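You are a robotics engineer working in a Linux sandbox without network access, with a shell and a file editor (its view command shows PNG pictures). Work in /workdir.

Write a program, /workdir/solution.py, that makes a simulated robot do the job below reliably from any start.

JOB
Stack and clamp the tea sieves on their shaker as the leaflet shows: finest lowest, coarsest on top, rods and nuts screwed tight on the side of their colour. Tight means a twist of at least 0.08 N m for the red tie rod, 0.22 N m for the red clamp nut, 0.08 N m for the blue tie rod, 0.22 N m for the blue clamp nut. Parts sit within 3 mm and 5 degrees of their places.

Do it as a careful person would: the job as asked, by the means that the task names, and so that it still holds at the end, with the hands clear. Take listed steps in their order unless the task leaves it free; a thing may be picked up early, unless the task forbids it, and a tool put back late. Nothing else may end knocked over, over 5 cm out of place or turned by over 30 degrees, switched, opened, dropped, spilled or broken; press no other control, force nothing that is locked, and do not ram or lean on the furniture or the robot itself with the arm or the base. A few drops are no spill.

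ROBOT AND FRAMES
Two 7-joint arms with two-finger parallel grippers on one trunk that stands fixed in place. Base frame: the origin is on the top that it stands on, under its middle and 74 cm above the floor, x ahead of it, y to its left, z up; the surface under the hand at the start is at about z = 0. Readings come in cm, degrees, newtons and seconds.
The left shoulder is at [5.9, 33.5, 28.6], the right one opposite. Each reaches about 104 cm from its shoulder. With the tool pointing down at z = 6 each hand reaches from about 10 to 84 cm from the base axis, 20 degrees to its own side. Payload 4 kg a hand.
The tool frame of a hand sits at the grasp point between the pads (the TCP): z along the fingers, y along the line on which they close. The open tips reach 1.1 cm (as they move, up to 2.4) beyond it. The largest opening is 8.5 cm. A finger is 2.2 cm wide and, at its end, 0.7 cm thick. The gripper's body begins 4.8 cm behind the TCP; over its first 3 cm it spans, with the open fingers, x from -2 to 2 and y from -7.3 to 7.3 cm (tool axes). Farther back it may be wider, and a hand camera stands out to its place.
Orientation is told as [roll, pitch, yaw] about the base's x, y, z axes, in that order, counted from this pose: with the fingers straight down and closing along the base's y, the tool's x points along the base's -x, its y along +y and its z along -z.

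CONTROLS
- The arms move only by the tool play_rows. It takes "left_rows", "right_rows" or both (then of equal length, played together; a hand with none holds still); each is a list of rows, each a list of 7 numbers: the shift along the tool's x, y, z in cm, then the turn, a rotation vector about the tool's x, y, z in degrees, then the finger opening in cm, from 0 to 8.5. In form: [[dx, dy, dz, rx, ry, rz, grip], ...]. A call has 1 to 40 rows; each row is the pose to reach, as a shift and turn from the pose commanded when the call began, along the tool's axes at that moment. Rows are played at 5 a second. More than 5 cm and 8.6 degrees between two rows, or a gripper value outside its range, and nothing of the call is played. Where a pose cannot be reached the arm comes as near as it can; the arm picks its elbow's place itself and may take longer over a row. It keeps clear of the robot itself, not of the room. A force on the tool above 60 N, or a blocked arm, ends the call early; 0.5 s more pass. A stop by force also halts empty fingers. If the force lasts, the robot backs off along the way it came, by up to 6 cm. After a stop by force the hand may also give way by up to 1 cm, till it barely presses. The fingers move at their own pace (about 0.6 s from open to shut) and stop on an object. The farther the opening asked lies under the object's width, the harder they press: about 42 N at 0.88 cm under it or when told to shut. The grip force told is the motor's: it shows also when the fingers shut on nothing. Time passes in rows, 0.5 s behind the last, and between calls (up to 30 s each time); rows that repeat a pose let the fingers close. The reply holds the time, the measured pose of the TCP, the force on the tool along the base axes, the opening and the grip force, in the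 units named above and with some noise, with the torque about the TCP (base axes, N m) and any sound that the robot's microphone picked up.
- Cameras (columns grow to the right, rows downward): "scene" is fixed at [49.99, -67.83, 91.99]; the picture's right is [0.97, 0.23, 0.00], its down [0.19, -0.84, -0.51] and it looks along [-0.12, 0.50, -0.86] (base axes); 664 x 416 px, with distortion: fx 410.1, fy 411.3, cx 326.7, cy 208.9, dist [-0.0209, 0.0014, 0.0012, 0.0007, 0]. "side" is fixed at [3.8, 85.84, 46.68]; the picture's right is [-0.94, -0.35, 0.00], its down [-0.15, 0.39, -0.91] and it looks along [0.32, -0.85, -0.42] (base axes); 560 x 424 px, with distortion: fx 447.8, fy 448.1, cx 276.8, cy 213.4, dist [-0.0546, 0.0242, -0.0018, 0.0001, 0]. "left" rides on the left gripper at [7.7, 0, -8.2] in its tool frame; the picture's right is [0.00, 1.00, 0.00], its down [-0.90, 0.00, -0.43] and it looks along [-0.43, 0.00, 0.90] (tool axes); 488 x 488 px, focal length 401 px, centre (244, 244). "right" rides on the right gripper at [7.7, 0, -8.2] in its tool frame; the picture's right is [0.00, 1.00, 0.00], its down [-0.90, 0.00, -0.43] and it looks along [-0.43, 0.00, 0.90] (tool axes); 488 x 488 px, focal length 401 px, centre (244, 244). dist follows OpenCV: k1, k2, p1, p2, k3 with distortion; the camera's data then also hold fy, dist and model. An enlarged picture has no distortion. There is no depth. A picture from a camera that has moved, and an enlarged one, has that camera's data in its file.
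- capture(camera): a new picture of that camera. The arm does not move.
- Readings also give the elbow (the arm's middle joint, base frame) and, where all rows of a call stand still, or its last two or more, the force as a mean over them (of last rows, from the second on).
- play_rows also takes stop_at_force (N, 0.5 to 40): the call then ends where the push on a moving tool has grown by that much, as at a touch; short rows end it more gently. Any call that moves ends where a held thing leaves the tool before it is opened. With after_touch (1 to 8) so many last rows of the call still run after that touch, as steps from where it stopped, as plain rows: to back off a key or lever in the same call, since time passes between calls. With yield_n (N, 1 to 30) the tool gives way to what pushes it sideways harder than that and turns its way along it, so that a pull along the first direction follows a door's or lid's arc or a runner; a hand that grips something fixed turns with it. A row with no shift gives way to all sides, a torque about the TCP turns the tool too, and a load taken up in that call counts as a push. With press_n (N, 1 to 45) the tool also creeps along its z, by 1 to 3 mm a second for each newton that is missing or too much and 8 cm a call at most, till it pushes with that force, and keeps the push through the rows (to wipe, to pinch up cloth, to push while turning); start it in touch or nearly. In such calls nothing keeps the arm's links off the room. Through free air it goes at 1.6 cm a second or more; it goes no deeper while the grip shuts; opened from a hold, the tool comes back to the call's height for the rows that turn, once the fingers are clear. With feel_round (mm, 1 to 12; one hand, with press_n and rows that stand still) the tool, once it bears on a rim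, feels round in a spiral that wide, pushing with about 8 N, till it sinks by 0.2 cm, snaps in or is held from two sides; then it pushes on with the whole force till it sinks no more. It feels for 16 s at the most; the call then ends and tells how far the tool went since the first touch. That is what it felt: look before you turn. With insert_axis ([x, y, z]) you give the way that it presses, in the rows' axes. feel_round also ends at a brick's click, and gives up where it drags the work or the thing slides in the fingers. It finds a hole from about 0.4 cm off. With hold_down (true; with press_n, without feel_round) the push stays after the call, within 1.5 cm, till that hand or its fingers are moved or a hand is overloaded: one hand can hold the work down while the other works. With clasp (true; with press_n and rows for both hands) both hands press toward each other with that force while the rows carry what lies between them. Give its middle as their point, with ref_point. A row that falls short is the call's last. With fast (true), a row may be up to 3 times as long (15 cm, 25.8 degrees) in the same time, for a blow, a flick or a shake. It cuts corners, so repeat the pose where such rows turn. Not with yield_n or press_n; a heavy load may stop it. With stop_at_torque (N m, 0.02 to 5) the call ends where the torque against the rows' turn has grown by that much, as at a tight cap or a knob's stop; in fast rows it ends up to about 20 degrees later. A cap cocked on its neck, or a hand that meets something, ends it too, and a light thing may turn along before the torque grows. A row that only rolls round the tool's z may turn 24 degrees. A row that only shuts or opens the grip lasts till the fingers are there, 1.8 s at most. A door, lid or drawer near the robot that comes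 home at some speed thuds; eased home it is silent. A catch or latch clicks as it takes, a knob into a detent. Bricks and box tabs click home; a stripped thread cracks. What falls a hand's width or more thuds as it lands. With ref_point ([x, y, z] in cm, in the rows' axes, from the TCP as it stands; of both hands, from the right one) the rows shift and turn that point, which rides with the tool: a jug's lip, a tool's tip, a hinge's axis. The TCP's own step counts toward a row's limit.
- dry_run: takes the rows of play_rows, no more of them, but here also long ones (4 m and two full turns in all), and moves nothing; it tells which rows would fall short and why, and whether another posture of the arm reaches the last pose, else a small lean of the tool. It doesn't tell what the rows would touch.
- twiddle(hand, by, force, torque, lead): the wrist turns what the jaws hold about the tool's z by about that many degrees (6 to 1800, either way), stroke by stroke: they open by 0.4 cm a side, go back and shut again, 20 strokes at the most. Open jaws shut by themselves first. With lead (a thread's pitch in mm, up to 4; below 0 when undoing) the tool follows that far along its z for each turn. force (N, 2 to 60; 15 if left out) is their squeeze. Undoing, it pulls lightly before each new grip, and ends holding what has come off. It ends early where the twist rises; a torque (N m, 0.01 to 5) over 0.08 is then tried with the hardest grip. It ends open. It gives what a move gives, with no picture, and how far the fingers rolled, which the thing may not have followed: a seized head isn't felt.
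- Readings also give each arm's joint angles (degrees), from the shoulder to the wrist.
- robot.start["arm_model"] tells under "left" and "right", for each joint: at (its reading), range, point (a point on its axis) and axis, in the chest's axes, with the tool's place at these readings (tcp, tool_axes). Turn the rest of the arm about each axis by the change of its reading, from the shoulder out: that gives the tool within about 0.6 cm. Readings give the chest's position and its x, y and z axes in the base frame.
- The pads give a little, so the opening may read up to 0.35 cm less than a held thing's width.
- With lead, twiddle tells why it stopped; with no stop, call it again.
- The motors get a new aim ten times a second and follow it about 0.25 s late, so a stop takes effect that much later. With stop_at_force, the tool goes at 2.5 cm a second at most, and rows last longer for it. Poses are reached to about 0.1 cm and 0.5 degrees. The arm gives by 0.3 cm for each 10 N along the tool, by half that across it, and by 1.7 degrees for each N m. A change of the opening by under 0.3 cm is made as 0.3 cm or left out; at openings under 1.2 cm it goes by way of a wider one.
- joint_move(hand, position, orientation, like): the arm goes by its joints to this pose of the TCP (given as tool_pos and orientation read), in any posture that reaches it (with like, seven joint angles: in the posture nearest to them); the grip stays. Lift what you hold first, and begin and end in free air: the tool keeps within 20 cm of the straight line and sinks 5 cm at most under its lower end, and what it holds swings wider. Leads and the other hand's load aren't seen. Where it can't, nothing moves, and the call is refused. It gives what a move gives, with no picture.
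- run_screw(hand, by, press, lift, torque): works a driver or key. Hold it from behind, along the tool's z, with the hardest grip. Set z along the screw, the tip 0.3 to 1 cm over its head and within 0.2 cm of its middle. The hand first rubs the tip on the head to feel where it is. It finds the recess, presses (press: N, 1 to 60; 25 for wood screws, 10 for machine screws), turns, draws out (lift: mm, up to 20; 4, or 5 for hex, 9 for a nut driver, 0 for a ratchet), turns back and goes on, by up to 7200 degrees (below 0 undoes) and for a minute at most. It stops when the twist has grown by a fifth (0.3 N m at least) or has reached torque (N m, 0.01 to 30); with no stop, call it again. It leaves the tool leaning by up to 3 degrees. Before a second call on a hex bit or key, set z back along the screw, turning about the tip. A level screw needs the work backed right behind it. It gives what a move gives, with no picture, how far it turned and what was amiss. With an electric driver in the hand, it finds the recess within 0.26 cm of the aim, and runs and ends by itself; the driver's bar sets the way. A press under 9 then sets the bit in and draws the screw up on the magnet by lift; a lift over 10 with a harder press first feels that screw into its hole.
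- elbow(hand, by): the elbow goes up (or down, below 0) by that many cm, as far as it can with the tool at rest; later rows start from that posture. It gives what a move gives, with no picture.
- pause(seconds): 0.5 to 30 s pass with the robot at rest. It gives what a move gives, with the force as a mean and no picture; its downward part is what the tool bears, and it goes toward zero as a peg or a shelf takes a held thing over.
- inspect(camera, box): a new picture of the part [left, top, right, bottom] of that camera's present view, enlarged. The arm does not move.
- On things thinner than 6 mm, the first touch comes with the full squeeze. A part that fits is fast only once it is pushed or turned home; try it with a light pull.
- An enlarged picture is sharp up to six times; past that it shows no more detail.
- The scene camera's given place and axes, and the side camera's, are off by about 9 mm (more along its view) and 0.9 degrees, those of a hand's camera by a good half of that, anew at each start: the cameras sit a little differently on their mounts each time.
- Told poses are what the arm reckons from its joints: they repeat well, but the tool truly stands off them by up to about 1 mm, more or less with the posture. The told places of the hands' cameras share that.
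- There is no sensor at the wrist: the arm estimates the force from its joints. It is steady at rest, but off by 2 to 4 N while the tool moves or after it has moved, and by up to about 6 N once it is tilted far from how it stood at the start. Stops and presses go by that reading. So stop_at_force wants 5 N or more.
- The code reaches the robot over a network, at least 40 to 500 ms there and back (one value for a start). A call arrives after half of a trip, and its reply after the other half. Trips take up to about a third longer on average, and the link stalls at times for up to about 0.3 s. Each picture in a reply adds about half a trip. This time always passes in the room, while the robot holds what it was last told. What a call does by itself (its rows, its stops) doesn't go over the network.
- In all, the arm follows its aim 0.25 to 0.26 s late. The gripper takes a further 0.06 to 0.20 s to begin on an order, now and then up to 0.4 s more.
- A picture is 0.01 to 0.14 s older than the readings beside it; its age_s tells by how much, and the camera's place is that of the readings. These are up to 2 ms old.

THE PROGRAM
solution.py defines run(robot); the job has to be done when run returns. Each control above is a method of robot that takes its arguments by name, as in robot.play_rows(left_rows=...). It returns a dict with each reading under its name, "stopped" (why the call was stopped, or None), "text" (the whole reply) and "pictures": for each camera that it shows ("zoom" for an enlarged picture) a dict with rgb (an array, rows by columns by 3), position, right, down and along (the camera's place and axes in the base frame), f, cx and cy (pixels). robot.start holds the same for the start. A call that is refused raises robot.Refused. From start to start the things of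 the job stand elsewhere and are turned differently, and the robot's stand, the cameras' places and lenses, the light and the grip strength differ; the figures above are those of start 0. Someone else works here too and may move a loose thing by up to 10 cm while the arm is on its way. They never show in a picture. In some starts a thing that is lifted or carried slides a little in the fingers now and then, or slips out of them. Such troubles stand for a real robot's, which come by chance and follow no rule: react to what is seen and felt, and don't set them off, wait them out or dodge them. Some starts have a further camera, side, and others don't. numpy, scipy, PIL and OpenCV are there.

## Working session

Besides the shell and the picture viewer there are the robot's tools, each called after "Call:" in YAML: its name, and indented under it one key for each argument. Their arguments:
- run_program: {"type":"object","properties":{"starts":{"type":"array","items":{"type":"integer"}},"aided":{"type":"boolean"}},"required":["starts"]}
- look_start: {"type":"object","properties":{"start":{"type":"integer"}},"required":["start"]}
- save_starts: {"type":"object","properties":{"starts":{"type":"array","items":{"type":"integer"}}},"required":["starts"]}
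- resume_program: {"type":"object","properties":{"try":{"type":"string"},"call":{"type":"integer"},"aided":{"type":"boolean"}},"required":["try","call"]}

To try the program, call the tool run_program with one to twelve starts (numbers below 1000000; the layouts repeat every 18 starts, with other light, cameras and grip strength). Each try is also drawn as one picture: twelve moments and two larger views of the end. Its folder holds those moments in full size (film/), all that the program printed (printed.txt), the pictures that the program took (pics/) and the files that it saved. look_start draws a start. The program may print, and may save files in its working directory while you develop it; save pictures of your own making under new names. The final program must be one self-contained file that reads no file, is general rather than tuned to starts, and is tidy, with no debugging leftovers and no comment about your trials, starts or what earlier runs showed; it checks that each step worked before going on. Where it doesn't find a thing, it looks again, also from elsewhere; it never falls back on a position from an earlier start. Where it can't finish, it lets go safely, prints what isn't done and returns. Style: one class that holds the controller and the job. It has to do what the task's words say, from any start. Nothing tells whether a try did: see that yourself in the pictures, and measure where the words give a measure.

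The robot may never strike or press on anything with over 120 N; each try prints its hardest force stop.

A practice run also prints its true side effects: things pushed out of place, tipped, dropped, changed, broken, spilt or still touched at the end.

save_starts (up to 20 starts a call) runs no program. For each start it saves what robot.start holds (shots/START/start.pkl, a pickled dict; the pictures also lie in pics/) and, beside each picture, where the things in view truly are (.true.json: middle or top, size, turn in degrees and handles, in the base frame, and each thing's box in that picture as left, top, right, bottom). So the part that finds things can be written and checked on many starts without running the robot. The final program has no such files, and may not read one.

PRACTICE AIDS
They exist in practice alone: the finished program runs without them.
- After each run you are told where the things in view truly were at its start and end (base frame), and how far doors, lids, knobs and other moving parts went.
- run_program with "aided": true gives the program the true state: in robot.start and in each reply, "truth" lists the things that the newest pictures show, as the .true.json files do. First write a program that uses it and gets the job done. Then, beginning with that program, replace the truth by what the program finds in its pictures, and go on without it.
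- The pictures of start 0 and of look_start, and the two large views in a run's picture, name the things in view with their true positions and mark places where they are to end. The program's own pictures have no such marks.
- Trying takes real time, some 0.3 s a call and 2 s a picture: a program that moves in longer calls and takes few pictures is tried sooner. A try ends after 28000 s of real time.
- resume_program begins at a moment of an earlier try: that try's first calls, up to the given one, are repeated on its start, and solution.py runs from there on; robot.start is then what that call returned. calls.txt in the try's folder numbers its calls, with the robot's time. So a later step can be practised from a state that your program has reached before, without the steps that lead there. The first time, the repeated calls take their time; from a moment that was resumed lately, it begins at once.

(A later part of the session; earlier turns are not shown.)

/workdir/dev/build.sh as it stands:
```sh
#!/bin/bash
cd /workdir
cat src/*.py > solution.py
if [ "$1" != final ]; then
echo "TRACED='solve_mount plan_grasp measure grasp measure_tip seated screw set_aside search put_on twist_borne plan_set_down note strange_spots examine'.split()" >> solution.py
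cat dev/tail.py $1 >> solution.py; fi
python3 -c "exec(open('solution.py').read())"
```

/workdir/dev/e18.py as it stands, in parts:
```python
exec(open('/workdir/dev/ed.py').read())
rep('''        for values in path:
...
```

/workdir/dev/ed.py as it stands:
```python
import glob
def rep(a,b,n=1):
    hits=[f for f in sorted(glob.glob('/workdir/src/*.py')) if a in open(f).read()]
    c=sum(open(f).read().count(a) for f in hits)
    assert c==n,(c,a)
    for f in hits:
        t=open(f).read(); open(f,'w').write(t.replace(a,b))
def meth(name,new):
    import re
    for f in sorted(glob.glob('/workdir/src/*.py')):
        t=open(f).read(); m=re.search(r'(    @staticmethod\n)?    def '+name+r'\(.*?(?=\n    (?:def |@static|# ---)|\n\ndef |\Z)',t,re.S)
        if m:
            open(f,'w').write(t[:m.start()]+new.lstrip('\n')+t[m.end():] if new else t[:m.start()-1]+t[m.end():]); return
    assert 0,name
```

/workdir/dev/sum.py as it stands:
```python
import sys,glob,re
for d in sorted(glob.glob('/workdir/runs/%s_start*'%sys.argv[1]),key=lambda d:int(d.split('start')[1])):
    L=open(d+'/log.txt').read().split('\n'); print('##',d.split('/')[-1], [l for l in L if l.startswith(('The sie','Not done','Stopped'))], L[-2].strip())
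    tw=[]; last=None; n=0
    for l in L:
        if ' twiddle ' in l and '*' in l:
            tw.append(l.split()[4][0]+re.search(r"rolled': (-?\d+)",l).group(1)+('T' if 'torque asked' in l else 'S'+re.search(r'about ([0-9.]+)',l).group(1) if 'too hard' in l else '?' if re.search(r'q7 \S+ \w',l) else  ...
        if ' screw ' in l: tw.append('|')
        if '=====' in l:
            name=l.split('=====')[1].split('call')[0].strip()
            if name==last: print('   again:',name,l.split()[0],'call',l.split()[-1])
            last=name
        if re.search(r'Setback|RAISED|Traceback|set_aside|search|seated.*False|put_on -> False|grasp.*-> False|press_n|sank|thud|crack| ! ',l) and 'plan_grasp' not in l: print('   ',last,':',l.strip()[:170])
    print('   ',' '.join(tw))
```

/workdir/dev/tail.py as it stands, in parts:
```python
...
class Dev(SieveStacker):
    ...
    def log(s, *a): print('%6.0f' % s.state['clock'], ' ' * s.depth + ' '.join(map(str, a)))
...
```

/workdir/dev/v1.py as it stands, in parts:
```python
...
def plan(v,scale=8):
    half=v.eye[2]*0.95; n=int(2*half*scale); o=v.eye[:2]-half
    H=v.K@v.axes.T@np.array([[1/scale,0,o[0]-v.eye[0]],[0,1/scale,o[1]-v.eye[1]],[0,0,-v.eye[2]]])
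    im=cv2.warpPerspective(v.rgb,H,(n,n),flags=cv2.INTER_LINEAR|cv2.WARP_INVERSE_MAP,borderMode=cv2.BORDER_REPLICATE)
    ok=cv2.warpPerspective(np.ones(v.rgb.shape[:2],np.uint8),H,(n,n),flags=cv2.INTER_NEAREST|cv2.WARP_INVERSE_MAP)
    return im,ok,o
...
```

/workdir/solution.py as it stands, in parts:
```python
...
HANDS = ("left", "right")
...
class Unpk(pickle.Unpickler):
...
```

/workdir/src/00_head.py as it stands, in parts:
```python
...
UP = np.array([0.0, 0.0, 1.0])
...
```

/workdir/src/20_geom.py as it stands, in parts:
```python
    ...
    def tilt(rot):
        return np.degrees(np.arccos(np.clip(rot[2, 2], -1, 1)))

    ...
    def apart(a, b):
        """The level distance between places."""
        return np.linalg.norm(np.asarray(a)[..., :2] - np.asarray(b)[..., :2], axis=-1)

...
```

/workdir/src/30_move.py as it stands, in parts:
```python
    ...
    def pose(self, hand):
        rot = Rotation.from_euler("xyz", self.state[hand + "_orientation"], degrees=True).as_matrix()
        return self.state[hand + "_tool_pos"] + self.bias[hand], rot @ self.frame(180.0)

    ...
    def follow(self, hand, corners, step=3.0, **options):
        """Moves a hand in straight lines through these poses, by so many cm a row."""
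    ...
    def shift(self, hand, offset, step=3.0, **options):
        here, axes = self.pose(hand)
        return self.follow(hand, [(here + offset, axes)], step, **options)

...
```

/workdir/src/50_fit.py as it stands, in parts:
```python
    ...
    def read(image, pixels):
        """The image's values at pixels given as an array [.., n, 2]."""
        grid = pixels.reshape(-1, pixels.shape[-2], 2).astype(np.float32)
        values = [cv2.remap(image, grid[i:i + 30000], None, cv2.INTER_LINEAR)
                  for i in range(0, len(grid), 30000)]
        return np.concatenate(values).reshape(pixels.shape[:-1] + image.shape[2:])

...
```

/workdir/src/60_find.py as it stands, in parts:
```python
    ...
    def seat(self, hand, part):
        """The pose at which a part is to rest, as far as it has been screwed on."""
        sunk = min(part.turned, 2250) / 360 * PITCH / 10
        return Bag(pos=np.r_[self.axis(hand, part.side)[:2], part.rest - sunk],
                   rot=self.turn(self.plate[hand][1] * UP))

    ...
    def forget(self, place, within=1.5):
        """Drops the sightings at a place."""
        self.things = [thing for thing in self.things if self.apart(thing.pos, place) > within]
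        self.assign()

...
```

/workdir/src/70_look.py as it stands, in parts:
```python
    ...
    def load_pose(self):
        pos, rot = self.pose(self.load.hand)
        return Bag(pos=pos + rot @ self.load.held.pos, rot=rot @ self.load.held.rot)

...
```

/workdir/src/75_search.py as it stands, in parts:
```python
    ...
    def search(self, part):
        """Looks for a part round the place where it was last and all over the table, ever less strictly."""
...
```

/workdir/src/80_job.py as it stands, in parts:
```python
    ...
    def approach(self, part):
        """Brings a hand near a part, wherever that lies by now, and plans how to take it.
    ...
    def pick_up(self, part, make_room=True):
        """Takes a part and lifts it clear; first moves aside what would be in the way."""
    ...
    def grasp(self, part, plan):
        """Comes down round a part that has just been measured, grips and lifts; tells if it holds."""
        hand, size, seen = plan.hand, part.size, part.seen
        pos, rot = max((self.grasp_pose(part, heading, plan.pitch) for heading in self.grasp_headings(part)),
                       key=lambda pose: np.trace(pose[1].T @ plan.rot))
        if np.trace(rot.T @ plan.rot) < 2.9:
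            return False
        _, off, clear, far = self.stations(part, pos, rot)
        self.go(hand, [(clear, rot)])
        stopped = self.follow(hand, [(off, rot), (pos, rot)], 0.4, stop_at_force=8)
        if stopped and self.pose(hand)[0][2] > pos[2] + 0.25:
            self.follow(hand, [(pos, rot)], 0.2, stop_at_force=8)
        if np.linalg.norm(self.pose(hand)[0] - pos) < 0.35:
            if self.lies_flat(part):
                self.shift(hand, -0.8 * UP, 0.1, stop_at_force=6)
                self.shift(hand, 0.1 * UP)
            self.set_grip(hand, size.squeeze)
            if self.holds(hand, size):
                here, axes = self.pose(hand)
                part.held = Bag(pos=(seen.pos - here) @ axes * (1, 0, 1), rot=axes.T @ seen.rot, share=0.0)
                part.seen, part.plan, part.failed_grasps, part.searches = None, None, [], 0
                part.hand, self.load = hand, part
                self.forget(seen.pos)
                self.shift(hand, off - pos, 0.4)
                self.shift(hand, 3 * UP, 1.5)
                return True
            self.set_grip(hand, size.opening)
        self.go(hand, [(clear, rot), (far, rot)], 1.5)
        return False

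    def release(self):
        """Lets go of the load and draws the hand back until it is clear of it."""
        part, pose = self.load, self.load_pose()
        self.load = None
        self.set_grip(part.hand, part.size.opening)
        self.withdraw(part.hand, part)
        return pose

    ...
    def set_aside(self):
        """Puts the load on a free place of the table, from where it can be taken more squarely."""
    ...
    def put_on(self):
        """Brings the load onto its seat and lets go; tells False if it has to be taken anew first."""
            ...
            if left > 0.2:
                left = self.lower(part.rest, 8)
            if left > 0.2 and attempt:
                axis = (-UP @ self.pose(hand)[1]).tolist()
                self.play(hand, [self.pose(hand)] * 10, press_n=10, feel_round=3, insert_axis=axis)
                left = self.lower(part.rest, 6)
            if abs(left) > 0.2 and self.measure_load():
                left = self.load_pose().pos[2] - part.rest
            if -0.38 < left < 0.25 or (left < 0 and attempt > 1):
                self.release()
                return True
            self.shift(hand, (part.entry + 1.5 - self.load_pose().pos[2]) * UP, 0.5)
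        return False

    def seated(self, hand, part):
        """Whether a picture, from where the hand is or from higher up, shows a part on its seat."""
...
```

```bash
cd /workdir; python3 dev/sum.py 026 | cut -c1-220
```

```text
## 026_start108 ['The sieves are stacked and clamped.'] 2163 end; calls 768 pictures 148
    green sieve : 879 grasp green sieve <hand=left heading=9.00 pitch=0 rot=h9 t0.2 size=w1.7 cost=0.37 gap=1.33> RAISED the green sieve has left the fingers
    green sieve : Setback: the green sieve has left the fingers
   again: green sieve 879 call 279
    green sieve : 890 search green sieve -> None
    red sieve : 1071 put_on -> False
   again: red sieve 1071 call 385
    red sieve : 1083 set_aside -> None
    l940 l890 l322T l2T | r880 r880 r379T r2T | l940 l890 l90 | r880 r880 r140 | l140 | r140 | l140 | r140 | l107T l2T | r41T r11T | l2T l1T | r2T r2T |
## 026_start109 ['The sieves are stacked and clamped.'] 2170 end; calls 788 pictures 153
    nut of the red rod : 1408 search nut of the red rod -> None
    nut of the red rod : 1443 put_on -> False
   again: nut of the red rod 1443 call 609
    nut of the red rod : 1458 set_aside -> None
    nut of the blue rod : 1709 put_on -> False
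   again: nut of the blue rod 1709 call 676
    nut of the blue rod : 1721 set_aside -> None
    l880 l950 l322T l2T | l950 l890 l296T l2T | l870 l870 l160 | l940 l900 l90 | l140 | l140 | l140 | l140 | l108T l2T | l12T l2T | l11T l12T | l2T l2T |
## 026_start110 ['The sieves are stacked and clamped.'] 2361 end; calls 752 pictures 141
    blue sieve : 871 put_on -> False
   again: blue sieve 871 call 236
    blue sieve : 887 set_aside -> None
    l950 l900 l286T l2T | r940 r900 r312T r2T | l950 l890 l90 | r940 r890 r90 | l140 | r140 | l140 | r140 | l74T l8T | r32T r1T | l2T l2T | r1T r2T |
## 026_start111 ['The sieves are stacked and clamped.'] 2210 end; calls 785 pictures 152
    clamp bar : 1127 grasp clamp bar <hand=right heading=76.24 pitch=0 rot=h76 t0.1 size=w0.7 cost=3.14 gap=0.46> RAISED the clamp bar has left the fingers
    clamp bar : Setback: the clamp bar has left the fingers
   again: clamp bar 1127 call 413
    clamp bar : 1141 search clamp bar -> None
    nut of the red rod : 1461 put_on -> False
   again: nut of the red rod 1461 call 619
    nut of the red rod : 1475 set_aside -> None
    l940 l900 l312T l2T | r880 r880 r405T r2T | l940 l890 l90 | r870 r880 r150 | l140 | r140 | l140 | r140 | l105T l2T | r38T r2T | l21T l2T | r1T r8T |
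## 026_start112 ['The sieves are stacked and clamped.'] 2462 end; calls 967 pictures 218
    red tie rod : 185 grasp red tie rod <hand=right heading=306.00 pitch=0 rot=h-54 t0.1 size=w13.0 cost=0.45 gap=2.42> RAISED the red tie rod has left the fingers
    red tie rod : Setback: the red tie rod has left the fingers
   again: red tie rod 185 call 84
    red tie rod : 193 search red tie rod -> None
    red sieve : 1032 put_on -> False
   again: red sieve 1032 call 386
    red sieve : 1045 set_aside -> None
    clamp bar : 1198 grasp nut of the red rod <hand=left heading=180.00 pitch=0 rot=h180 t6.8 size=w1.0 cost=3.91 gap=0.15> -> False
    clamp bar : 1250 set_aside -> None
    buffer of the red rod : 1343 put_on -> False
   again: buffer of the red rod 1343 call 554
    buffer of the red rod : 1356 set_aside -> None
    buffer of the blue rod : 1426 measure_tip right -1 [ 34.81 -11.58  28.04] h45 t13.4 RAISED the buffer of the blue rod has left the fingers
    buffer of the blue rod : 1426 put_on RAISED the buffer of the blue rod has left the fingers
    buffer of the blue rod : Setback: the buffer of the blue rod has left the fingers
   again: buffer of the blue rod 1426 call 609
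    buffer of the blue rod : 1610 search buffer of the blue rod -> None
    l940 l900 l312T l2T | r880 r880 r379T r2T | l940 l890 l90 | r880 r880 r140 | l140 | r140 | l140 | r140 | l127T l8T | r28T r2T | l2T l2T | r2T r2T |
## 026_start113 ['The sieves are stacked and clamped.'] 2095 end; calls 761 pictures 141
    red sieve : 976 put_on -> False
   again: red sieve 976 call 354
    red sieve : 988 set_aside -> None
    l950 l900 l312T l2T | r880 r880 r379T r2T | l950 l890 l90 | r870 r880 r150 | l140 | r140 | l140 | r140 | l94T l2T | r11T r2T | l2T l2T | r8T r1T |
## 026_start114 ['The sieves are stacked and clamped.'] 2233 end; calls 773 pictures 151
    receiver pan : 706 put_on -> False
   again: receiver pan 706 call 173
    receiver pan : 722 set_aside -> None
    green sieve : 912 put_on -> False
   again: green sieve 912 call 286
    green sieve : 927 set_aside -> None
    buffer of the blue rod : 1359 put_on -> False
   again: buffer of the blue rod 1359 call 528
    buffer of the blue rod : 1374 set_aside -> None
    r880 r880 r379T r2T | r880 r870 r395T r2T | r880 r870 r150 | r870 r870 r160 | r140 | r140 | r140 | r140 | r124T r2T | r52T r8T | r1T r1T | r2T r2T |
## 026_start115 ['The sieves are stacked and clamped.'] 2314 end; calls 793 pictures 151
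    purple sieve : 778 put_on -> False
   again: purple sieve 778 call 201
    purple sieve : 797 set_aside -> None
    blue sieve : 881 put_on -> False
   again: blue sieve 881 call 256
    blue sieve : 904 set_aside -> None
    lid : 1223 grasp lid <hand=left heading=126.00 pitch=0 rot=h126 t0.0 size=w2.0 cost=0.90 gap=1.46> RAISED the lid has left the fingers
    lid : Setback: the lid has left the fingers
   again: lid 1223 call 438
    lid : 1236 search lid -> None
    l870 l870 l405T l2T | l960 l890 l296T l2T | l870 l870 l160 | l880 l880 l140 | l140 | l140 | l140 | l140 | l114T l2T | l41T l2T | l2T l2T | l2T l2T |
## 026_start116 ['The sieves are stacked and clamped.'] 2098 end; calls 745 pictures 144
    buffer of the blue rod : 1274 put_on -> False
   again: buffer of the blue rod 1274 call 503
    buffer of the blue rod : 1286 set_aside -> None
    r870 r880 r405T r2T | r870 r870 r395T r2T | r870 r870 r160 | r880 r870 r150 | r140 | r140 | r140 | r140 | r107T r2T | r28T r2T | r2T r11T | r2T r2T |
## 026_start117 ['Stopped: could not put on the blue tie rod', 'Not done: blue tie rod, receiver pan, purple sieve, blue sieve, green sieve, yellow sieve, orange sieve, red sieve, lid, clamp bar, buffer of the red rod, b
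    blue tie rod : 443 put_on RAISED the blue tie rod has left the fingers
    blue tie rod : Setback: the blue tie rod has left the fingers
   again: blue tie rod 443 call 152
    blue tie rod : 604 search blue tie rod -> None
    blue tie rod : 633 grasp blue tie rod <hand=right heading=18.00 pitch=0 rot=h18 t0.4 size=w13.0 cost=0.22 gap=7.55> RAISED the blue tie rod has left the fingers
    blue tie rod : Setback: the blue tie rod has left the fingers
   again: blue tie rod 633 call 222
    blue tie rod : 730 search blue tie rod -> None
    blue tie rod : 758 grasp blue tie rod <hand=right heading=18.00 pitch=0 rot=h18 t0.3 size=w13.0 cost=0.22 gap=7.65> RAISED the blue tie rod has left the fingers
    blue tie rod : Setback: the blue tie rod has left the fingers
   again: blue tie rod 758 call 272
    blue tie rod : 922 search blue tie rod -> None
    blue tie rod : 951 grasp blue tie rod <hand=right heading=18.00 pitch=0 rot=h18 t0.3 size=w13.0 cost=0.22 gap=7.72> RAISED the blue tie rod has left the fingers
    blue tie rod : Setback: the blue tie rod has left the fingers
   again: blue tie rod 951 call 345
    blue tie rod : 1110 search blue tie rod -> None
    blue tie rod : 1137 grasp blue tie rod <hand=right heading=18.00 pitch=0 rot=h18 t0.4 size=w13.0 cost=0.23 gap=7.76> RAISED the blue tie rod has left the fingers
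    blue tie rod : Setback: the blue tie rod has left the fingers
   again: blue tie rod 1137 call 415
    blue tie rod : 1301 search blue tie rod -> None
    blue tie rod : 1328 grasp blue tie rod <hand=right heading=18.00 pitch=0 rot=h18 t0.4 size=w13.0 cost=0.23 gap=7.85> RAISED the blue tie rod has left the fingers
    blue tie rod : Setback: the blue tie rod has left the fingers
   again: blue tie rod 1328 call 490
    blue tie rod : 1501 search blue tie rod -> None
    blue tie rod : 1529 grasp blue tie rod <hand=right heading=18.00 pitch=0 rot=h18 t0.3 size=w13.0 cost=0.22 gap=7.85> RAISED the blue tie rod has left the fingers
    blue tie rod : Setback: the blue tie rod has left the fingers
   again: blue tie rod 1529 call 566
    blue tie rod : 1689 search blue tie rod -> None
    blue tie rod : 1717 grasp blue tie rod <hand=right heading=18.00 pitch=0 rot=h18 t0.3 size=w13.0 cost=0.22 gap=7.88> RAISED the blue tie rod has left the fingers
    blue tie rod : Setback: the blue tie rod has left the fingers
   again: blue tie rod 1717 call 636
    blue tie rod : 1894 search blue tie rod -> None
    blue tie rod : 1923 grasp blue tie rod <hand=right heading=18.00 pitch=0 rot=h18 t0.3 size=w13.0 cost=0.22 gap=7.90> RAISED the blue tie rod has left the fingers
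    blue tie rod : Setback: the blue tie rod has left the fingers
   again: blue tie rod 1923 call 711
    blue tie rod : 2108 search blue tie rod -> None
    blue tie rod : 2136 grasp blue tie rod <hand=right heading=18.00 pitch=0 rot=h18 t0.3 size=w13.0 cost=0.22 gap=7.92> RAISED the blue tie rod has left the fingers
    blue tie rod : Setback: the blue tie rod has left the fingers
   again: blue tie rod 2136 call 788
    blue tie rod : 2302 search blue tie rod -> None
    blue tie rod : 2330 grasp blue tie rod <hand=right heading=18.00 pitch=0 rot=h18 t0.3 size=w13.0 cost=0.23 gap=7.99> RAISED the blue tie rod has left the fingers
    blue tie rod : Setback: the blue tie rod has left the fingers
   again: blue tie rod 2330 call 858
    blue tie rod : 2506 search blue tie rod -> None
    blue tie rod : 2534 grasp blue tie rod <hand=right heading=18.00 pitch=0 rot=h18 t0.3 size=w13.0 cost=0.23 gap=8.07> RAISED the blue tie rod has left the fingers
    blue tie rod : Setback: the blue tie rod has left the fingers
    blue tie rod : Traceback (most recent call last):
    r880 r880 r379T r2T |
## 026_start118 ['The sieves are stacked and clamped.'] 2312 end; calls 776 pictures 152
    blue sieve : 838 put_on -> False
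   again: blue sieve 838 call 241
    blue sieve : 856 set_aside -> None
    blue sieve : 880 grasp blue sieve <hand=left heading=54.00 pitch=0 rot=h54 t0.1 size=w1.7 cost=0.38 gap=1.35> RAISED the blue sieve has left the fingers
    blue sieve : Setback: the blue sieve has left the fingers
   again: blue sieve 880 call 263
    blue sieve : 900 search blue sieve -> None
    red sieve : 1171 put_on RAISED the red sieve has left the fingers
    red sieve : Setback: the red sieve has left the fingers
   again: red sieve 1171 call 407
    red sieve : 1179 search red sieve -> None
    l870 l880 l373T l2T | l950 l890 l296T l13T | l870 l870 l160 | l940 l900 l90 | l140 | l140 | l140 | l140 | l124T l2T | l27T l2T | l2T l1T | l2T l1T |
## 026_start119 ['The sieves are stacked and clamped.'] 2309 end; calls 763 pictures 145
    washer of the red rod : 1340 search washer of the red rod -> None
    r880 r880 r405T r2T | r880 r880 r405T r2T | r870 r880 r150 | r870 r870 r160 | r140 | r140 | r140 | r140 | r128T r2T | r41T r22T | r27T r2T | r21T r21T | r2T r8T | r21T r22T | r28T r29T | r21T r21T |
```

```bash
cd /workdir; grep -n "=====" runs/026_start117/log.txt | head -20; awk '/===== blue tie/{f=1} f' runs/026_start117/log.txt | cut -c1-230 | head -75
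```

```text
4:   121 ===== red tie rod call 65
26:   388 ===== blue tie rod call 115
48:   443 ===== blue tie rod call 152
103:   633 ===== blue tie rod call 222
145:   758 ===== blue tie rod call 272
203:   951 ===== blue tie rod call 345
258:  1137 ===== blue tie rod call 415
318:  1328 ===== blue tie rod call 490
379:  1529 ===== blue tie rod call 566
434:  1717 ===== blue tie rod call 636
494:  1923 ===== blue tie rod call 711
556:  2136 ===== blue tie rod call 788
611:  2330 ===== blue tie rod call 858
   388 ===== blue tie rod call 115
   388 plan_grasp blue tie rod -> <hand=right heading=315.00 pitch=0 rot=h-45 t0.4 size=w13.0 cost=0.25 gap=11.01>
   396 stock [27] blue_tie_rod:[ 26.8 -53.4   1. ]0.83
   399 measure view#28 rod <[ 26.85 -53.41   0.98] lean[-0.4  0.1]> 1.00 0.80 -> <[ 26.86 -53.35   0.99] lean[-0.1  0.1] sh0.68>
   399 plan_grasp blue tie rod -> <hand=right heading=315.00 pitch=0 rot=h-45 t0.2 size=w13.0 cost=0.23 gap=11.01>
   405 measure view#29 rod <[ 26.86 -53.35   0.99] lean[-0.1  0.1]> 1.00 0.50 -> <[ 26.93 -53.34   0.98] lean[0. 0.] sh0.81>
   416 grasp blue tie rod <hand=right heading=315.00 pitch=0 rot=h-45 t0.2 size=w13.0 cost=0.23 gap=11.01> -> True
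   421 held view#30 True [ 0.01  0.1  14.46] [-0.3 -0.4] sh0.78 gap 1.6 bias [ 0.02  0.08 -0.15]
   424 held view#31 True [-0.04  0.1  14.66] [-0.6 -0.5] sh0.81 gap 1.6 bias [ 0.03  0.03 -0.15]
   426 line_up [-0.04 -0.08  0.76] -> [ 0.02 -0.02 -0.01] tilt 0.5 moves 1
   429 * 139 play_rows right [ 34.57 -21.99  20.11] F [-0.6, -0.7, 1.5] gap 1.6 q7 -7.0 stopped in row 10 (right hand): ASKED; the co 
   429 lower (5.8, 6) -0.35 off [-0.02 -0.07] gap 1.6
   430 held view#32 True [-0.06  0.09 14.71] [-0.8 -0.4] sh0.79 gap 1.6 bias [ 0.02  0.05 -0.14]
   434 held view#33 True [-0.14  0.07 14.69] [-0.4 -0.3] sh0.83 gap 1.6 bias [ 0.02  0.09 -0.16]
   435 held view#34 True [-0.14  0.07 14.68] [-0.4 -0.3] sh0.83 gap 1.6 bias [ 0.02  0.09 -0.16]
   437 line_up [-0.18  0.06  0.93] -> [ 0.03  0.03 -0.01] tilt 0.3 moves 1
   440 * 149 play_rows right [ 34.63 -21.92  20.1 ] F [-4.1, 0.0, 0.4] gap 1.6 q7 -6.8 stopped in row 10 (right hand): ASKED; the co 
   440 lower (5.8, 6) -0.38 off [-0.17 -0.03] gap 1.6
   441 held view#35 True [-0.04  0.09 14.73] [-1.2 -0.4] sh0.79 gap 1.6 bias [ 0.    0.06 -0.14]
   443 !! 152 play_rows the blue tie rod has left the fingers stopped in row 6 (right hand): the held thing left the tool; the commanded pose is now the measured one [([34.83, -21.96, 23.17], 0.75)] None
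   443 put_on RAISED the blue tie rod has left the fingers
Setback: the blue tie rod has left the fingers
   443 ===== blue tie rod call 152
   447 stock [36] blue_tie_rod:None
   447 strange_spots view#36 blue tie rod -> ([ 31.17 -23.43   6.2 ])
   450 measure view#37 rod <[ 34.38 -22.09   4.84] lean[ 0.  -0.7] sh0.76> 5.00 0.30 -> <[ 34.37 -22.09   5.01] lean[-0.  -0.3] sh0.78>
   450 examine right blue tie rod [ 34.54 -21.96  14.95] (([ 34.54 -21.96   5.8 ],h-90 t180.0)) -> <[ 34.37 -22.09   5.01] lean[-0.  -0.3] sh0.78 m0.77>
   451 measure view#38 rod <[ 28.11 -24.61   6.03] lean[-1.2 92.7] sh0.36> 4.40 0.30 -> <[ 28.12 -24.67   5.59] lean[-1.8 90. ] sh0.36>
   451 examine right blue tie rod [ 31.17 -23.43   6.2 ] .. -> <[ 28.12 -24.67   5.59] lean[-1.8 90. ] sh0.36 m0.00>
   466 stock [39] blue_tie_rod:None
   466 strange_spots view#39 blue tie rod -> ([ 37.64 -25.59   3.7 ])
   469 measure view#40 rod <[ 34.57 -22.05   5.44] lean[-0.1  0.2] sh0.63> 5.00 0.30 -> <[ 34.66 -22.12   5.01] lean[0.1 0.2] sh0.60>
   469 examine right blue tie rod [ 34.54 -21.96  14.95] (([ 34.54 -21.96   5.8 ],h-90 t180.0)) -> <[ 34.66 -22.12   5.01] lean[0.1 0.2] sh0.60 m0.52>
   471 measure view#41 rod <[ 39.21 -28.51   4.09] lean[-92.6 -28.6] sh0.37> 0.00 0.30 -> <[ 39.21 -28.51   4.1 ] lean[-92.7 -28.6] sh0.37>
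   471 examine right blue tie rod [ 37.64 -25.59   3.7 ] .. -> <[ 39.21 -28.51   4.1 ] lean[-92.7 -28.6] sh0.37 m0.02>
   489 stock [42] blue_tie_rod:None
   489 strange_spots view#42 blue tie rod -> ([ 34.22 -18.28   6.2 ])
   492 measure view#43 rod <[ 34.5  -21.72   4.36] lean[-0.9 -0. ] sh0.74> 5.00 0.30 -> <[ 34.51 -21.77   5.  ] lean[-0.2 -0. ] sh0.72>
   492 examine right blue tie rod [ 34.54 -21.96  14.95] (([ 34.54 -21.96   5.8 ],h-90 t180.0)) -> <[ 34.51 -21.77   5.  ] lean[-0.2 -0. ] sh0.72 m0.71>
   493 measure view#44 rod <[34.32 -8.25  9.4 ] lean[106.4  -2. ] sh0.37> 5.00 0.30 -> <[34.36 -8.26  9.41] lean[106.4  -2.9] sh0.37>
   493 examine right blue tie rod [ 34.22 -18.28   6.2 ] .. -> <[34.36 -8.26  9.41] lean[106.4  -2.9] sh0.37 m0.26>
   508 stock [45] blue_tie_rod:None
   508 strange_spots view#45 blue tie rod -> ()
   515 stock [46] blue_tie_rod:None purple_sieve:None
   515 strange_spots view#46 blue tie rod -> ([ 30.02 -28.01   3.7 ])
   518 measure view#47 rod <[ 34.25 -22.4    4.36] lean[ 0.7 -0.7] sh0.75> 5.00 0.30 -> <[ 34.34 -22.25   5.01] lean[ 0.1 -0.2] sh0.72>
   518 examine right blue tie rod [ 34.54 -21.96  14.95] (([ 34.54 -21.96   5.8 ],h-90 t180.0)) -> <[ 34.34 -22.25   5.01] lean[ 0.1 -0.2] sh0.72 m0.72>
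   520 measure view#48 rod <[ 30.36 -28.2    4.27] lean[-97.   -6.4] sh0.33> 0.00 0.30 -> <[ 29.68 -27.96   1.18] lean[-89.9  -4.4] sh0.30>
   520 examine right blue tie rod [ 30.02 -28.01   3.7 ] .. -> <[ 29.68 -27.96   1.18] lean[-89.9  -4.4] sh0.30 m0.00>
   534 stock [49] blue_tie_rod:None purple_sieve:None
   534 strange_spots view#49 blue tie rod -> ()
   541 stock [50] blue_tie_rod:None purple_sieve:None
   541 strange_spots view#50 blue tie rod -> ()
   554 stock [51] blue_tie_rod:None purple_sieve:[33.3  8.1  0. ]0.61
   554 strange_spots view#51 blue tie rod -> ()
   562 stock [52] blue_tie_rod:None
   562 strange_spots view#52 blue tie rod -> ()
   570 stock [53] blue_tie_rod:None
   570 strange_spots view#53 blue tie rod -> ()
   576 stock [54] blue_tie_rod:None
   576 strange_spots view#54 blue tie rod -> ()
   576 stock [45, 46, 49, 50, 51, 52, 53, 54] blue_tie_rod:None
   599 stock [55] blue_tie_rod:None
   599 strange_spots view#55 blue tie rod -> ([ 31.17 -23.4    6.2 ])
   603 measure view#56 rod <[ 34.41 -22.09   4.81] lean[ 0.1 -0.7] sh0.73> 5.00 0.30 -> <[ 34.39 -22.08   5.01] lean[-0.  -0.3] sh0.75>
   603 examine right blue tie rod [ 34.54 -21.96  14.95] (([ 34.54 -21.96   5.8 ],h-90 t180.0)) -> <[ 34.39 -22.08   5.01] lean[-0.  -0.3] sh0.75 m0.73>
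   604 measure view#57 rod <[ 43.08 -22.61   7.87] lean[  1.7 -94.6] sh0.35> 5.00 0.30 -> <[ 43.08 -22.61   7.88] lean[  1.7 -94.7] sh0.35>
   604 examine right blue tie rod [ 31.17 -23.4    6.2 ] .. -> <[ 43.08 -22.61   7.88] lean[  1.7 -94.7] sh0.35 m0.15>
   604 note blue tie rod <[ 34.39 -22.08   5.01] lean[-0.  -0.3] sh0.75 m0.73> -> None
   604 search blue tie rod -> None
   604 plan_grasp blue tie rod -> <hand=right heading=18.00 pitch=0 rot=h18 t0.3 size=w13.0 cost=0.22 gap=7.58>
   616 measure view#58 rod <[ 34.39 -22.08   5.01] lean[-0.  -0.3]> 5.00 0.80 -> <[ 34.41 -22.05   5.01] lean[-0.  -0.4] sh0.74>
   616 plan_grasp blue tie rod -> <hand=right heading=18.00 pitch=0 rot=h18 t0.4 size=w13.0 cost=0.22 gap=7.55>
   622 measure view#59 rod <[ 34.41 -22.05   5.01] lean[-0.  -0.4]> 5.00 0.50 -> <[ 34.36 -22.05   5.03] lean[ 0.1 -0.4] sh0.68>
   633 !! 222 play_rows the blue tie rod has left the fingers None [([34.19, -22.15, 23.93], 0.75)] None
```

```bash
cd /workdir; python3 - <<'EOF'
import glob,re,collections,numpy as np
D=collections.defaultdict(list); Z=collections.defaultdict(list)
for f in glob.glob('runs/02[016]*/log.txt')+glob.glob('runs/019*/log.txt'):
    prev='';part=''
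    for l in open(f):
        if '=====' in l: part=l.split('=====')[1].split('call')[0].strip()
        if ' lower (' in l:
            k=next(k for k in ('buffer','washer','nut','sieve','pan','lid','bar','rod') if k in part)
            D[k,'ASKED' in prev].append(float(l.split(')')[1].split()[0]))
        if 'held view' in l and 'tie rod' in part:
            Z[f].append(float(re.search(r'\[(.*?)\]',l).group(1).split()[2]))
        prev=l
for k in sorted(D): print(k,len(D[k]),np.percentile(D[k],[0,5,50,95,100]).round(2))
for f in sorted(Z): print(f[5:18],Z[f][:8])
EOF
```

```text
('bar', False) 1 [-0.16 -0.16 -0.16 -0.16 -0.16]
('bar', True) 21 [-0.14 -0.13 -0.08 -0.03 -0.01]
('buffer', False) 23 [-0.32 -0.29 -0.23 -0.16 -0.11]
('buffer', True) 23 [-0.18 -0.17 -0.1   2.61  2.61]
('lid', True) 22 [-0.05 -0.03 -0.01  0.02  0.02]
('nut', True) 41 [0.   0.01 0.09 0.52 0.62]
('pan', True) 22 [-0.01 -0.01  0.02  0.04  0.19]
('rod', False) 6 [-0.45 -0.4  -0.22 -0.13 -0.12]
('rod', True) 43 [-0.38 -0.28 -0.13 -0.03 -0.01]
('sieve', True) 135 [-0.04 -0.02  0.02  0.07  0.82]
('washer', False) 12 [-0.32 -0.28 -0.2  -0.11 -0.1 ]
('washer', True) 28 [-0.15 -0.13 -0.05  0.04  0.06]
019_start6/lo [14.45, 14.49]
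020_start1/lo [14.31, 14.32, 14.3, 14.31]
020_start10/l [10.96, 12.04, 11.97, 14.34, 14.37, 14.24, 14.24]
020_start12/l [14.42, 14.48, 14.5, 14.43, 14.46]
020_start15/l [14.5, 14.52, 14.31, 14.31]
020_start16/l [14.38, 14.43, 14.47, 14.37, 14.42, 14.44]
020_start17/l [14.5, 14.53, 14.44, 14.48]
020_start2/lo [14.32, 14.32, 14.31, 14.31]
020_start7/lo [14.39, 14.4, 14.37, 14.41]
020_start8/lo [14.33, 14.35, 14.34, 14.36]
021_start16/l [14.46, 14.51, 14.55, 14.48, 14.52, 14.51]
021_start3/lo [11.32, 11.32, 8.65, 8.65]
026_start108/ [14.34, 14.35, 14.28, 14.29]
026_start109/ [14.27, 14.26, 14.24, 14.25]
026_start110/ [14.35, 14.37, 14.34, 14.37]
026_start111/ [14.41, 14.44, 14.41, 14.43]
026_start112/ [14.33, 14.36, 14.42, 14.51, 14.6]
026_start113/ [14.46, 14.52, 14.55, 14.44, 14.48]
026_start114/ [14.53, 14.58, 14.6, 14.42, 14.46]
026_start115/ [14.39, 14.41, 14.39, 14.42, 14.44]
026_start116/ [14.4, 14.43, 14.37, 14.39]
026_start117/ [14.39, 14.4, 14.46, 14.66, 14.71, 14.69, 14.68, 14.73]
026_start118/ [14.37, 14.41, 14.43, 14.4, 14.45]
026_start119/ [14.31, 14.32, 14.3, 14.31]
```

```bash
cd /workdir; cat > dev/e19.py <<'EOF'
exec(open('/workdir/dev/ed.py').read())
meth('lower','''
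    def lift(self, rise):
        """Lifts the load gently at first; if it is held back, as by a thread, it is let go again."""
        part, (pos, rot) = self.load, self.pose(self.load.hand)
        if all(self.follow(part.hand, [(pos + 1.5 * UP, rot)], 0.25, stop_at_force=10) for _ in range(2)):
            self.follow(part.hand, [(pos, rot)], 0.4, stop_at_force=10)
            part.astray, part.last_place = True, pos
            self.release()
            raise RuntimeError(f"the {part.name} is held fast")
        self.follow(part.hand, [(pos + rise * UP, rot)], 1.0)

    def lower(self, height, force):
        """Lowers the load until it bears or is 1 cm under a height; gives how far over that height it is."""
        self.shift(self.load.hand, (height - 1 - self.load_pose().pos[2]) * UP, 0.2, stop_at_force=force)
        return self.load_pose().pos[2] - height
''')
rep('''                self.shift(hand, off - pos, 0.4)
                self.shift(hand, 3 * UP, 1.5)
''','''                self.lift(4.5)
''')
rep('if -0.38 < left < 0.25 or','if -0.8 < left < 0.25 or')
rep('''            self.shift(hand, (part.entry + 1.5 - self.load_pose().pos[2]) * UP, 0.5)
''','''            self.lift(max(part.entry - self.load_pose().pos[2], 0) + 1.5)
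''')
meth('install','''
    def accept(self, hand, part):
        """Counts a part as placed if it is seen on its seat; tells whether it is."""
        if self.seated(hand, part):
            part.placed, part.seen = True, self.seat(hand, part)
            self.forget(part.seen.pos, part.size.radius + 1.5)
        return part.placed

    def already_there(self, part):
        """Finds a part that has gone astray; tells whether it has ended up on its seat."""
        self.approach(part)
        hand, part.plan = part.plan.hand, None
        return (self.apart(part.seen.pos, self.seat(hand, part).pos) < 0.8 and self.tilt(part.seen.rot) < 10
                and self.accept(hand, part))

    def install(self, part):
        """One go at fetching a part and putting it on its seat; tells whether it sits there."""
        if self.load:
            self.set_aside()
        elif part.astray and self.already_there(part):
            return True
        self.pick_up(part)
        if not self.put_on():
            return False
        part.astray, part.last_place = True, self.seat(part.hand, part).pos
        return self.accept(part.hand, part)
''')
EOF
python3 dev/e19.py; dev/build.sh; grep -n "^ *15[0-3]" runs/026_start117/calls.txt | cut -c1-150 | head; ls dev/*.py | tr '\n' ' '; cat dev/x_res*.py 2>/dev/null | head -20
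```

```text
150:150 441.1 s pause
151:151 441.2 s capture
152:152 443.1 s play_rows
153:153 445.6 s play_rows
dev/base.py dev/cases.py dev/data.py dev/e1.py dev/e10.py dev/e11.py dev/e12.py dev/e13.py dev/e14.py dev/e15.py dev/e16.py dev/e17.py dev/e18.py dev/e19.py dev/e2.py dev/e3.py dev/e4.py dev/e5.py dev/e6.py dev/e7.py dev/e8.py dev/e9.py dev/ed.py dev/ex.py dev/held.py dev/lv.py dev/mont.py dev/mv.py dev/nutreg.py dev/off.py dev/pk.py dev/reg.py dev/shk.py dev/sum.py dev/t.py dev/t2.py dev/t3.py dev/tail.py dev/ts.py dev/tw.py dev/v1.py dev/v2.py dev/x_drop.py dev/x_moves.py dev/x_short.py dev/x_toss.py dev/x_toss2.py 
```

```bash
cd /workdir; ls runs/023_start13 | head -20; ls dev | grep -v '\.py$' | head -20; cat dev/x_short.py; head -c 600 runs/023_start13/printed.txt; head -5 runs/023_start13/log.txt | cut -c1-200
```

```text
calls.txt
film
film.png
printed.txt
solution.py
build.sh
layouts.json
m.png
m1.png
scenes0.png
scenes1.png
scenes2.png
class Extra(Dev):
    def install(s, part):
        if part.name == 'blue tie rod': raise LookupError('enough')
        return super().install(part)
[-90.6, 29.6, -106.1, 87.7, -151.0, -100.1, 143.0] [34.48, -46.2, 40.21]
40 -25 40 [-25, 0, 0, 90, 0, 90, 0] it found no way there; nothing moved
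45 0 45 [-25, 0, 0, 90, 0, 90, 0] it found no way there; nothing moved
50 0 35 [-25, 0, 0, 90, 0, 90, 0] it found no way there; nothing moved
55 0 45 [-25, 0, 0, 90, 0, 90, 0] it found no way there; nothing moved
31 -25 50 [-25, 0, 0, 90, 0, 90, 0] it found no way there; nothing moved
40 0 55 [-25, 0, 0, 90, 0, 90, 0] it found no way there; nothing moved
60 0 35 [-25, 0, 0, 90, 0, 90, 0] it found no way there; nothing moved
31.4 -25 40 None ok [-89.6head: cannot open 'runs/023_start13/log.txt' for reading: No such file or directory
```

```bash
cd /workdir; cat > dev/mkres.py <<'EOF'
# usage: mkres.py RUN CALL NPARTS [extra-code-file] -> dev/x_resume.py
import sys,pickle,zlib,base64,numpy as np
run,call,n='runs/'+sys.argv[1],int(sys.argv[2]),int(sys.argv[3])
P={}
with open(run+'/views.pkl','rb') as f:
    while len(P)<2:
        p=pickle.load(f); P.setdefault(p['hand'],{k:np.asarray(p[k]).tolist() for k in ('right','down','along','f','cx','cy','position')})
open('dev/x_resume.py','w').write('''
import base64, io
STATE=%r
PICS=%r
class Proxy:
    def __init__(p, robot):
        p._r = robot; p.start = dict(robot.start, pictures={h: dict(v, rgb=np.zeros((488, 488, 3))) for h, v in PICS.items()}, arm_model={h: dict(point=[[0, 0, 0]]) for h in HANDS})
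        p.start.setdefault('chest position', [0, 0, 0])
    def __getattr__(p, k): return getattr(p._r, k)
class Extra(Dev):
    def __init__(s, robot):
        super().__init__(Proxy(robot)); vars(s).update(Unpk(io.BytesIO(zlib.decompress(base64.b64decode(STATE)))).load()); s.done = set()
    def prepare(s): return True
    def run_down(s, part): return part.name not in s.done or super().run_down(part)
    def install(s, part):
        if part.placed: return True
        s.done.add(part.name)
        if len(s.done) > %d: raise LookupError('enough')
        return super().install(part)
'''%(base64.b64encode(zlib.compress(open('%s/state_%d.pkl'%(run,call),'rb').read(),9)),P,n)+(open(sys.argv[4]).read() if len(sys.argv)>4 else ''))
EOF
cat > /tmp/x.py <<'EOF'
    once = False
    def already_there(s, part):
        if not s.once: s.once = True; return False
        return super().already_there(part)
EOF
python3 dev/mkres.py 026_start117 152 1 /tmp/x.py; dev/build.sh dev/x_resume.py; ls -la solution.py
```

```text
-rw-r--r-- 1 agent agent 275907 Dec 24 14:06 solution.py
```

Call:
resume_program:
  try: "026_start117"
  call: 152

```text
start 117: the program ran to its end; ended at 1016 s after 155 calls; force stops 0; side effects: none; picture: runs/027_start117/film.png
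truly, at the start (base frame, cm): steel receiver pan middle [47.9, 5.5, 1.3], turned -91.0 degrees; purple test sieve middle [33.5, 8.2, 1.3], turned -38.0 degrees; blue test sieve middle [15.0, -8.2, 1.3], turned -155.0 degrees; green test sieve middle [31.2, 27.7, 1.3], turned -108.0 degrees; yellow test sieve middle [20.9, 10.9, 1.3], turned -43.0 degrees; orange test sieve middle [46.0, -34.4, 1.3], turned 57.0 degrees; red test sieve middle [8.7, 17.4, 1.3], turned -2.0 degrees; sieve lid middle [54.9, 19.6, 1.4], turned -128.0 degrees; clamp bar middle [42.3, -54.8, 0.6], turned 116.0 degrees; rubber buffer middle [54.0, -41.3, 0.6], turned 94.0 degrees; brass washer middle [23.4, -34.4, 2.0], turned -101.0 degrees; rubber buffer middle [22.6, -23.5, 0.6], turned 36.0 degrees; brass washer middle [22.2, -40.3, 2.0], turned -101.0 degrees; red tie rod middle [28.0, -47.5, 10.1], turned -101.0 degrees; blue tie rod middle [26.9, -53.4, 10.1], turned -101.0 degrees; red clamp nut middle [15.4, -17.9, 0.8], turned -49.0 degrees
truly, at the end (base frame, cm): steel receiver pan middle [47.9, 5.5, 1.3], turned -91.0 degrees; purple test sieve middle [33.5, 8.2, 1.3], turned -38.0 degrees; blue test sieve middle [15.0, -8.2, 1.3], turned -155.0 degrees; green test sieve middle [31.2, 27.7, 1.3], turned -108.0 degrees; yellow test sieve middle [20.9, 10.9, 1.3], turned -43.0 degrees; orange test sieve middle [46.0, -34.4, 1.3], turned 57.0 degrees; red test sieve middle [8.7, 17.4, 1.3], turned -2.0 degrees; sieve lid middle [54.9, 19.6, 1.4], turned -128.0 degrees; clamp bar middle [42.3, -54.8, 0.6], turned 116.0 degrees; rubber buffer middle [54.0, -41.3, 0.6], turned 94.0 degrees; brass washer middle [23.3, -34.4, 2.0], turned -101.0 degrees; rubber buffer middle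 [22.6, -23.5, 0.6], turned 36.0 degrees; brass washer middle [22.2, -40.3, 2.0], turned -101.0 degrees; red tie rod middle [34.5, -8.0, 14.2], turned 10.0 degrees; blue tie rod middle [34.5, -22.0, 14.2], turned -40.0 degrees; red clamp nut middle [15.4, -17.9, 0.8], turned -49.0 degrees
```

```bash
cd /workdir; grep -vE 'strange|examine|stock' runs/027_start117/log.txt | grep -vE "measure view.* 0.30 ->" | cut -c1-230 | head -40
```

```text
   443 ===== blue tie rod call 152
   595 note blue tie rod <[ 34.38 -22.06   5.01] lean[-0.  -0.3] sh0.77 m0.75> -> None
   595 search blue tie rod -> None
   595 plan_grasp blue tie rod -> <hand=right heading=18.00 pitch=0 rot=h18 t0.3 size=w13.0 cost=0.22 gap=7.56>
   605 measure view#58 rod <[ 34.38 -22.06   5.01] lean[-0.  -0.3]> 5.00 0.80 -> <[ 34.38 -22.06   5.01] lean[-0.  -0.4] sh0.75>
   605 plan_grasp blue tie rod -> <hand=right heading=18.00 pitch=0 rot=h18 t0.4 size=w13.0 cost=0.22 gap=7.57>
   611 measure view#59 rod <[ 34.38 -22.06   5.01] lean[-0.  -0.4]> 5.00 0.50 -> <[ 34.34 -22.03   5.02] lean[ 0.1 -0.4] sh0.69>
   620 * 221 play_rows right [ 34.25 -22.02  19.38] F [-0.2, -0.1, 0.8] gap 1.6 q7 -3.3 stopped in row 3 (right hand): ASKED; the com 
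   621 * 222 play_rows right [ 34.25 -22.02  19.38] F [-0.2, -0.2, 0.9] gap 1.6 q7 -3.3 stopped in row 3 (right hand): ASKED; the com 
   625 grasp blue tie rod <hand=right heading=18.00 pitch=0 rot=h18 t0.4 size=w13.0 cost=0.22 gap=7.57> RAISED the blue tie rod is held fast
Setback: the blue tie rod is held fast
   625 ===== blue tie rod call 225
   746 joint_move right [27.9, -2.1, 51.9, 90.5, 1.7, 90.7, -1.2] -> [-11.7, -0.4, 13.4, 89.8, 0.1, 90.5, 0.0] 3.4 s
   804 note blue tie rod <[ 34.39 -22.03   5.01] lean[ 0.  -0.3] sh0.78 m0.74> -> None
   804 search blue tie rod -> None
   804 plan_grasp blue tie rod -> <hand=right heading=18.00 pitch=0 rot=h18 t0.3 size=w13.0 cost=0.22 gap=7.55>
   816 measure view#84 rod <[ 34.39 -22.03   5.01] lean[ 0.  -0.3]> 5.00 0.80 -> <[ 34.41 -22.05   5.01] lean[-0.  -0.4] sh0.74>
   816 plan_grasp blue tie rod -> <hand=right heading=18.00 pitch=0 rot=h18 t0.4 size=w13.0 cost=0.23 gap=7.55>
   818 measure view#85 rod <[ 34.54 -21.96   5.8 ] lean[0. 0.]> 5.80 0.60 -> <[ 34.57 -22.     5.79] lean[-0.2  0. ] sh0.75>
   818 seated right blue tie rod -> True
   886 * 296 twiddle right [ 34.58 -21.89  19.73] F [-1.9, -0.8, 1.1] gap 2.48 q7 -159.0  {'fingers rolled': 880.0, 'strokes': 6}
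   952 * 298 twiddle right [ 34.54 -21.93  19.47] F [-1.4, -1.4, 0.2] gap 2.48 q7 -160.0  {'fingers rolled': 880.0, 'strokes': 6}
   996 * 300 twiddle right [ 34.57 -21.93  19.36] F [-0.2, -1.4, 1.2] gap 2.48 q7 15.9 the twist at the wrist rose to the torque asked for {'fingers rolled': 379.0, 'strokes': 5}
  1008 * 302 twiddle right [ 34.52 -21.96  19.32] F [-0.4, 0.0, -0.5] gap 2.48 q7 -4.7 the twist at the wrist rose to the torque asked for {'fingers rolled': 2.0, 'strokes': 2}
  1013 measure view#86 rod <[ 34.54 -21.96   5.06] lean[0. 0.]> 5.06 0.60 -> <[ 34.55 -22.     5.04] lean[-0.2  0.1] sh0.79>
  1013 seated right blue tie rod -> True
  1013 screw blue tie rod 2700.00 -> None
Traceback (most recent call last):
  File "solution.py", line 1924, in assemble
    try: super().assemble()
         ~~~~~~~~~~~~~~~~^^
  File "solution.py", line 1826, in assemble
    self.persist(f"put on the {part.name}", 12, self.install, part)
    ~~~~~~~~~~~~^^^^^^^^^^^^^^^^^^^^^^^^^^^^^^^^^^^^^^^^^^^^^^^^^^^
  File "solution.py", line 1817, in persist
    if step(*arguments):
       ~~~~^^^^^^^^^^^^
  File "solution.py", line 1959, in install
    if len(s.done) > 1: raise LookupError('enough')
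                        ^^^^^^^^^^^^^^^^^^^^^^^^^^^
```

```bash
cd /workdir; dev/build.sh
```

```text
(no output)
```

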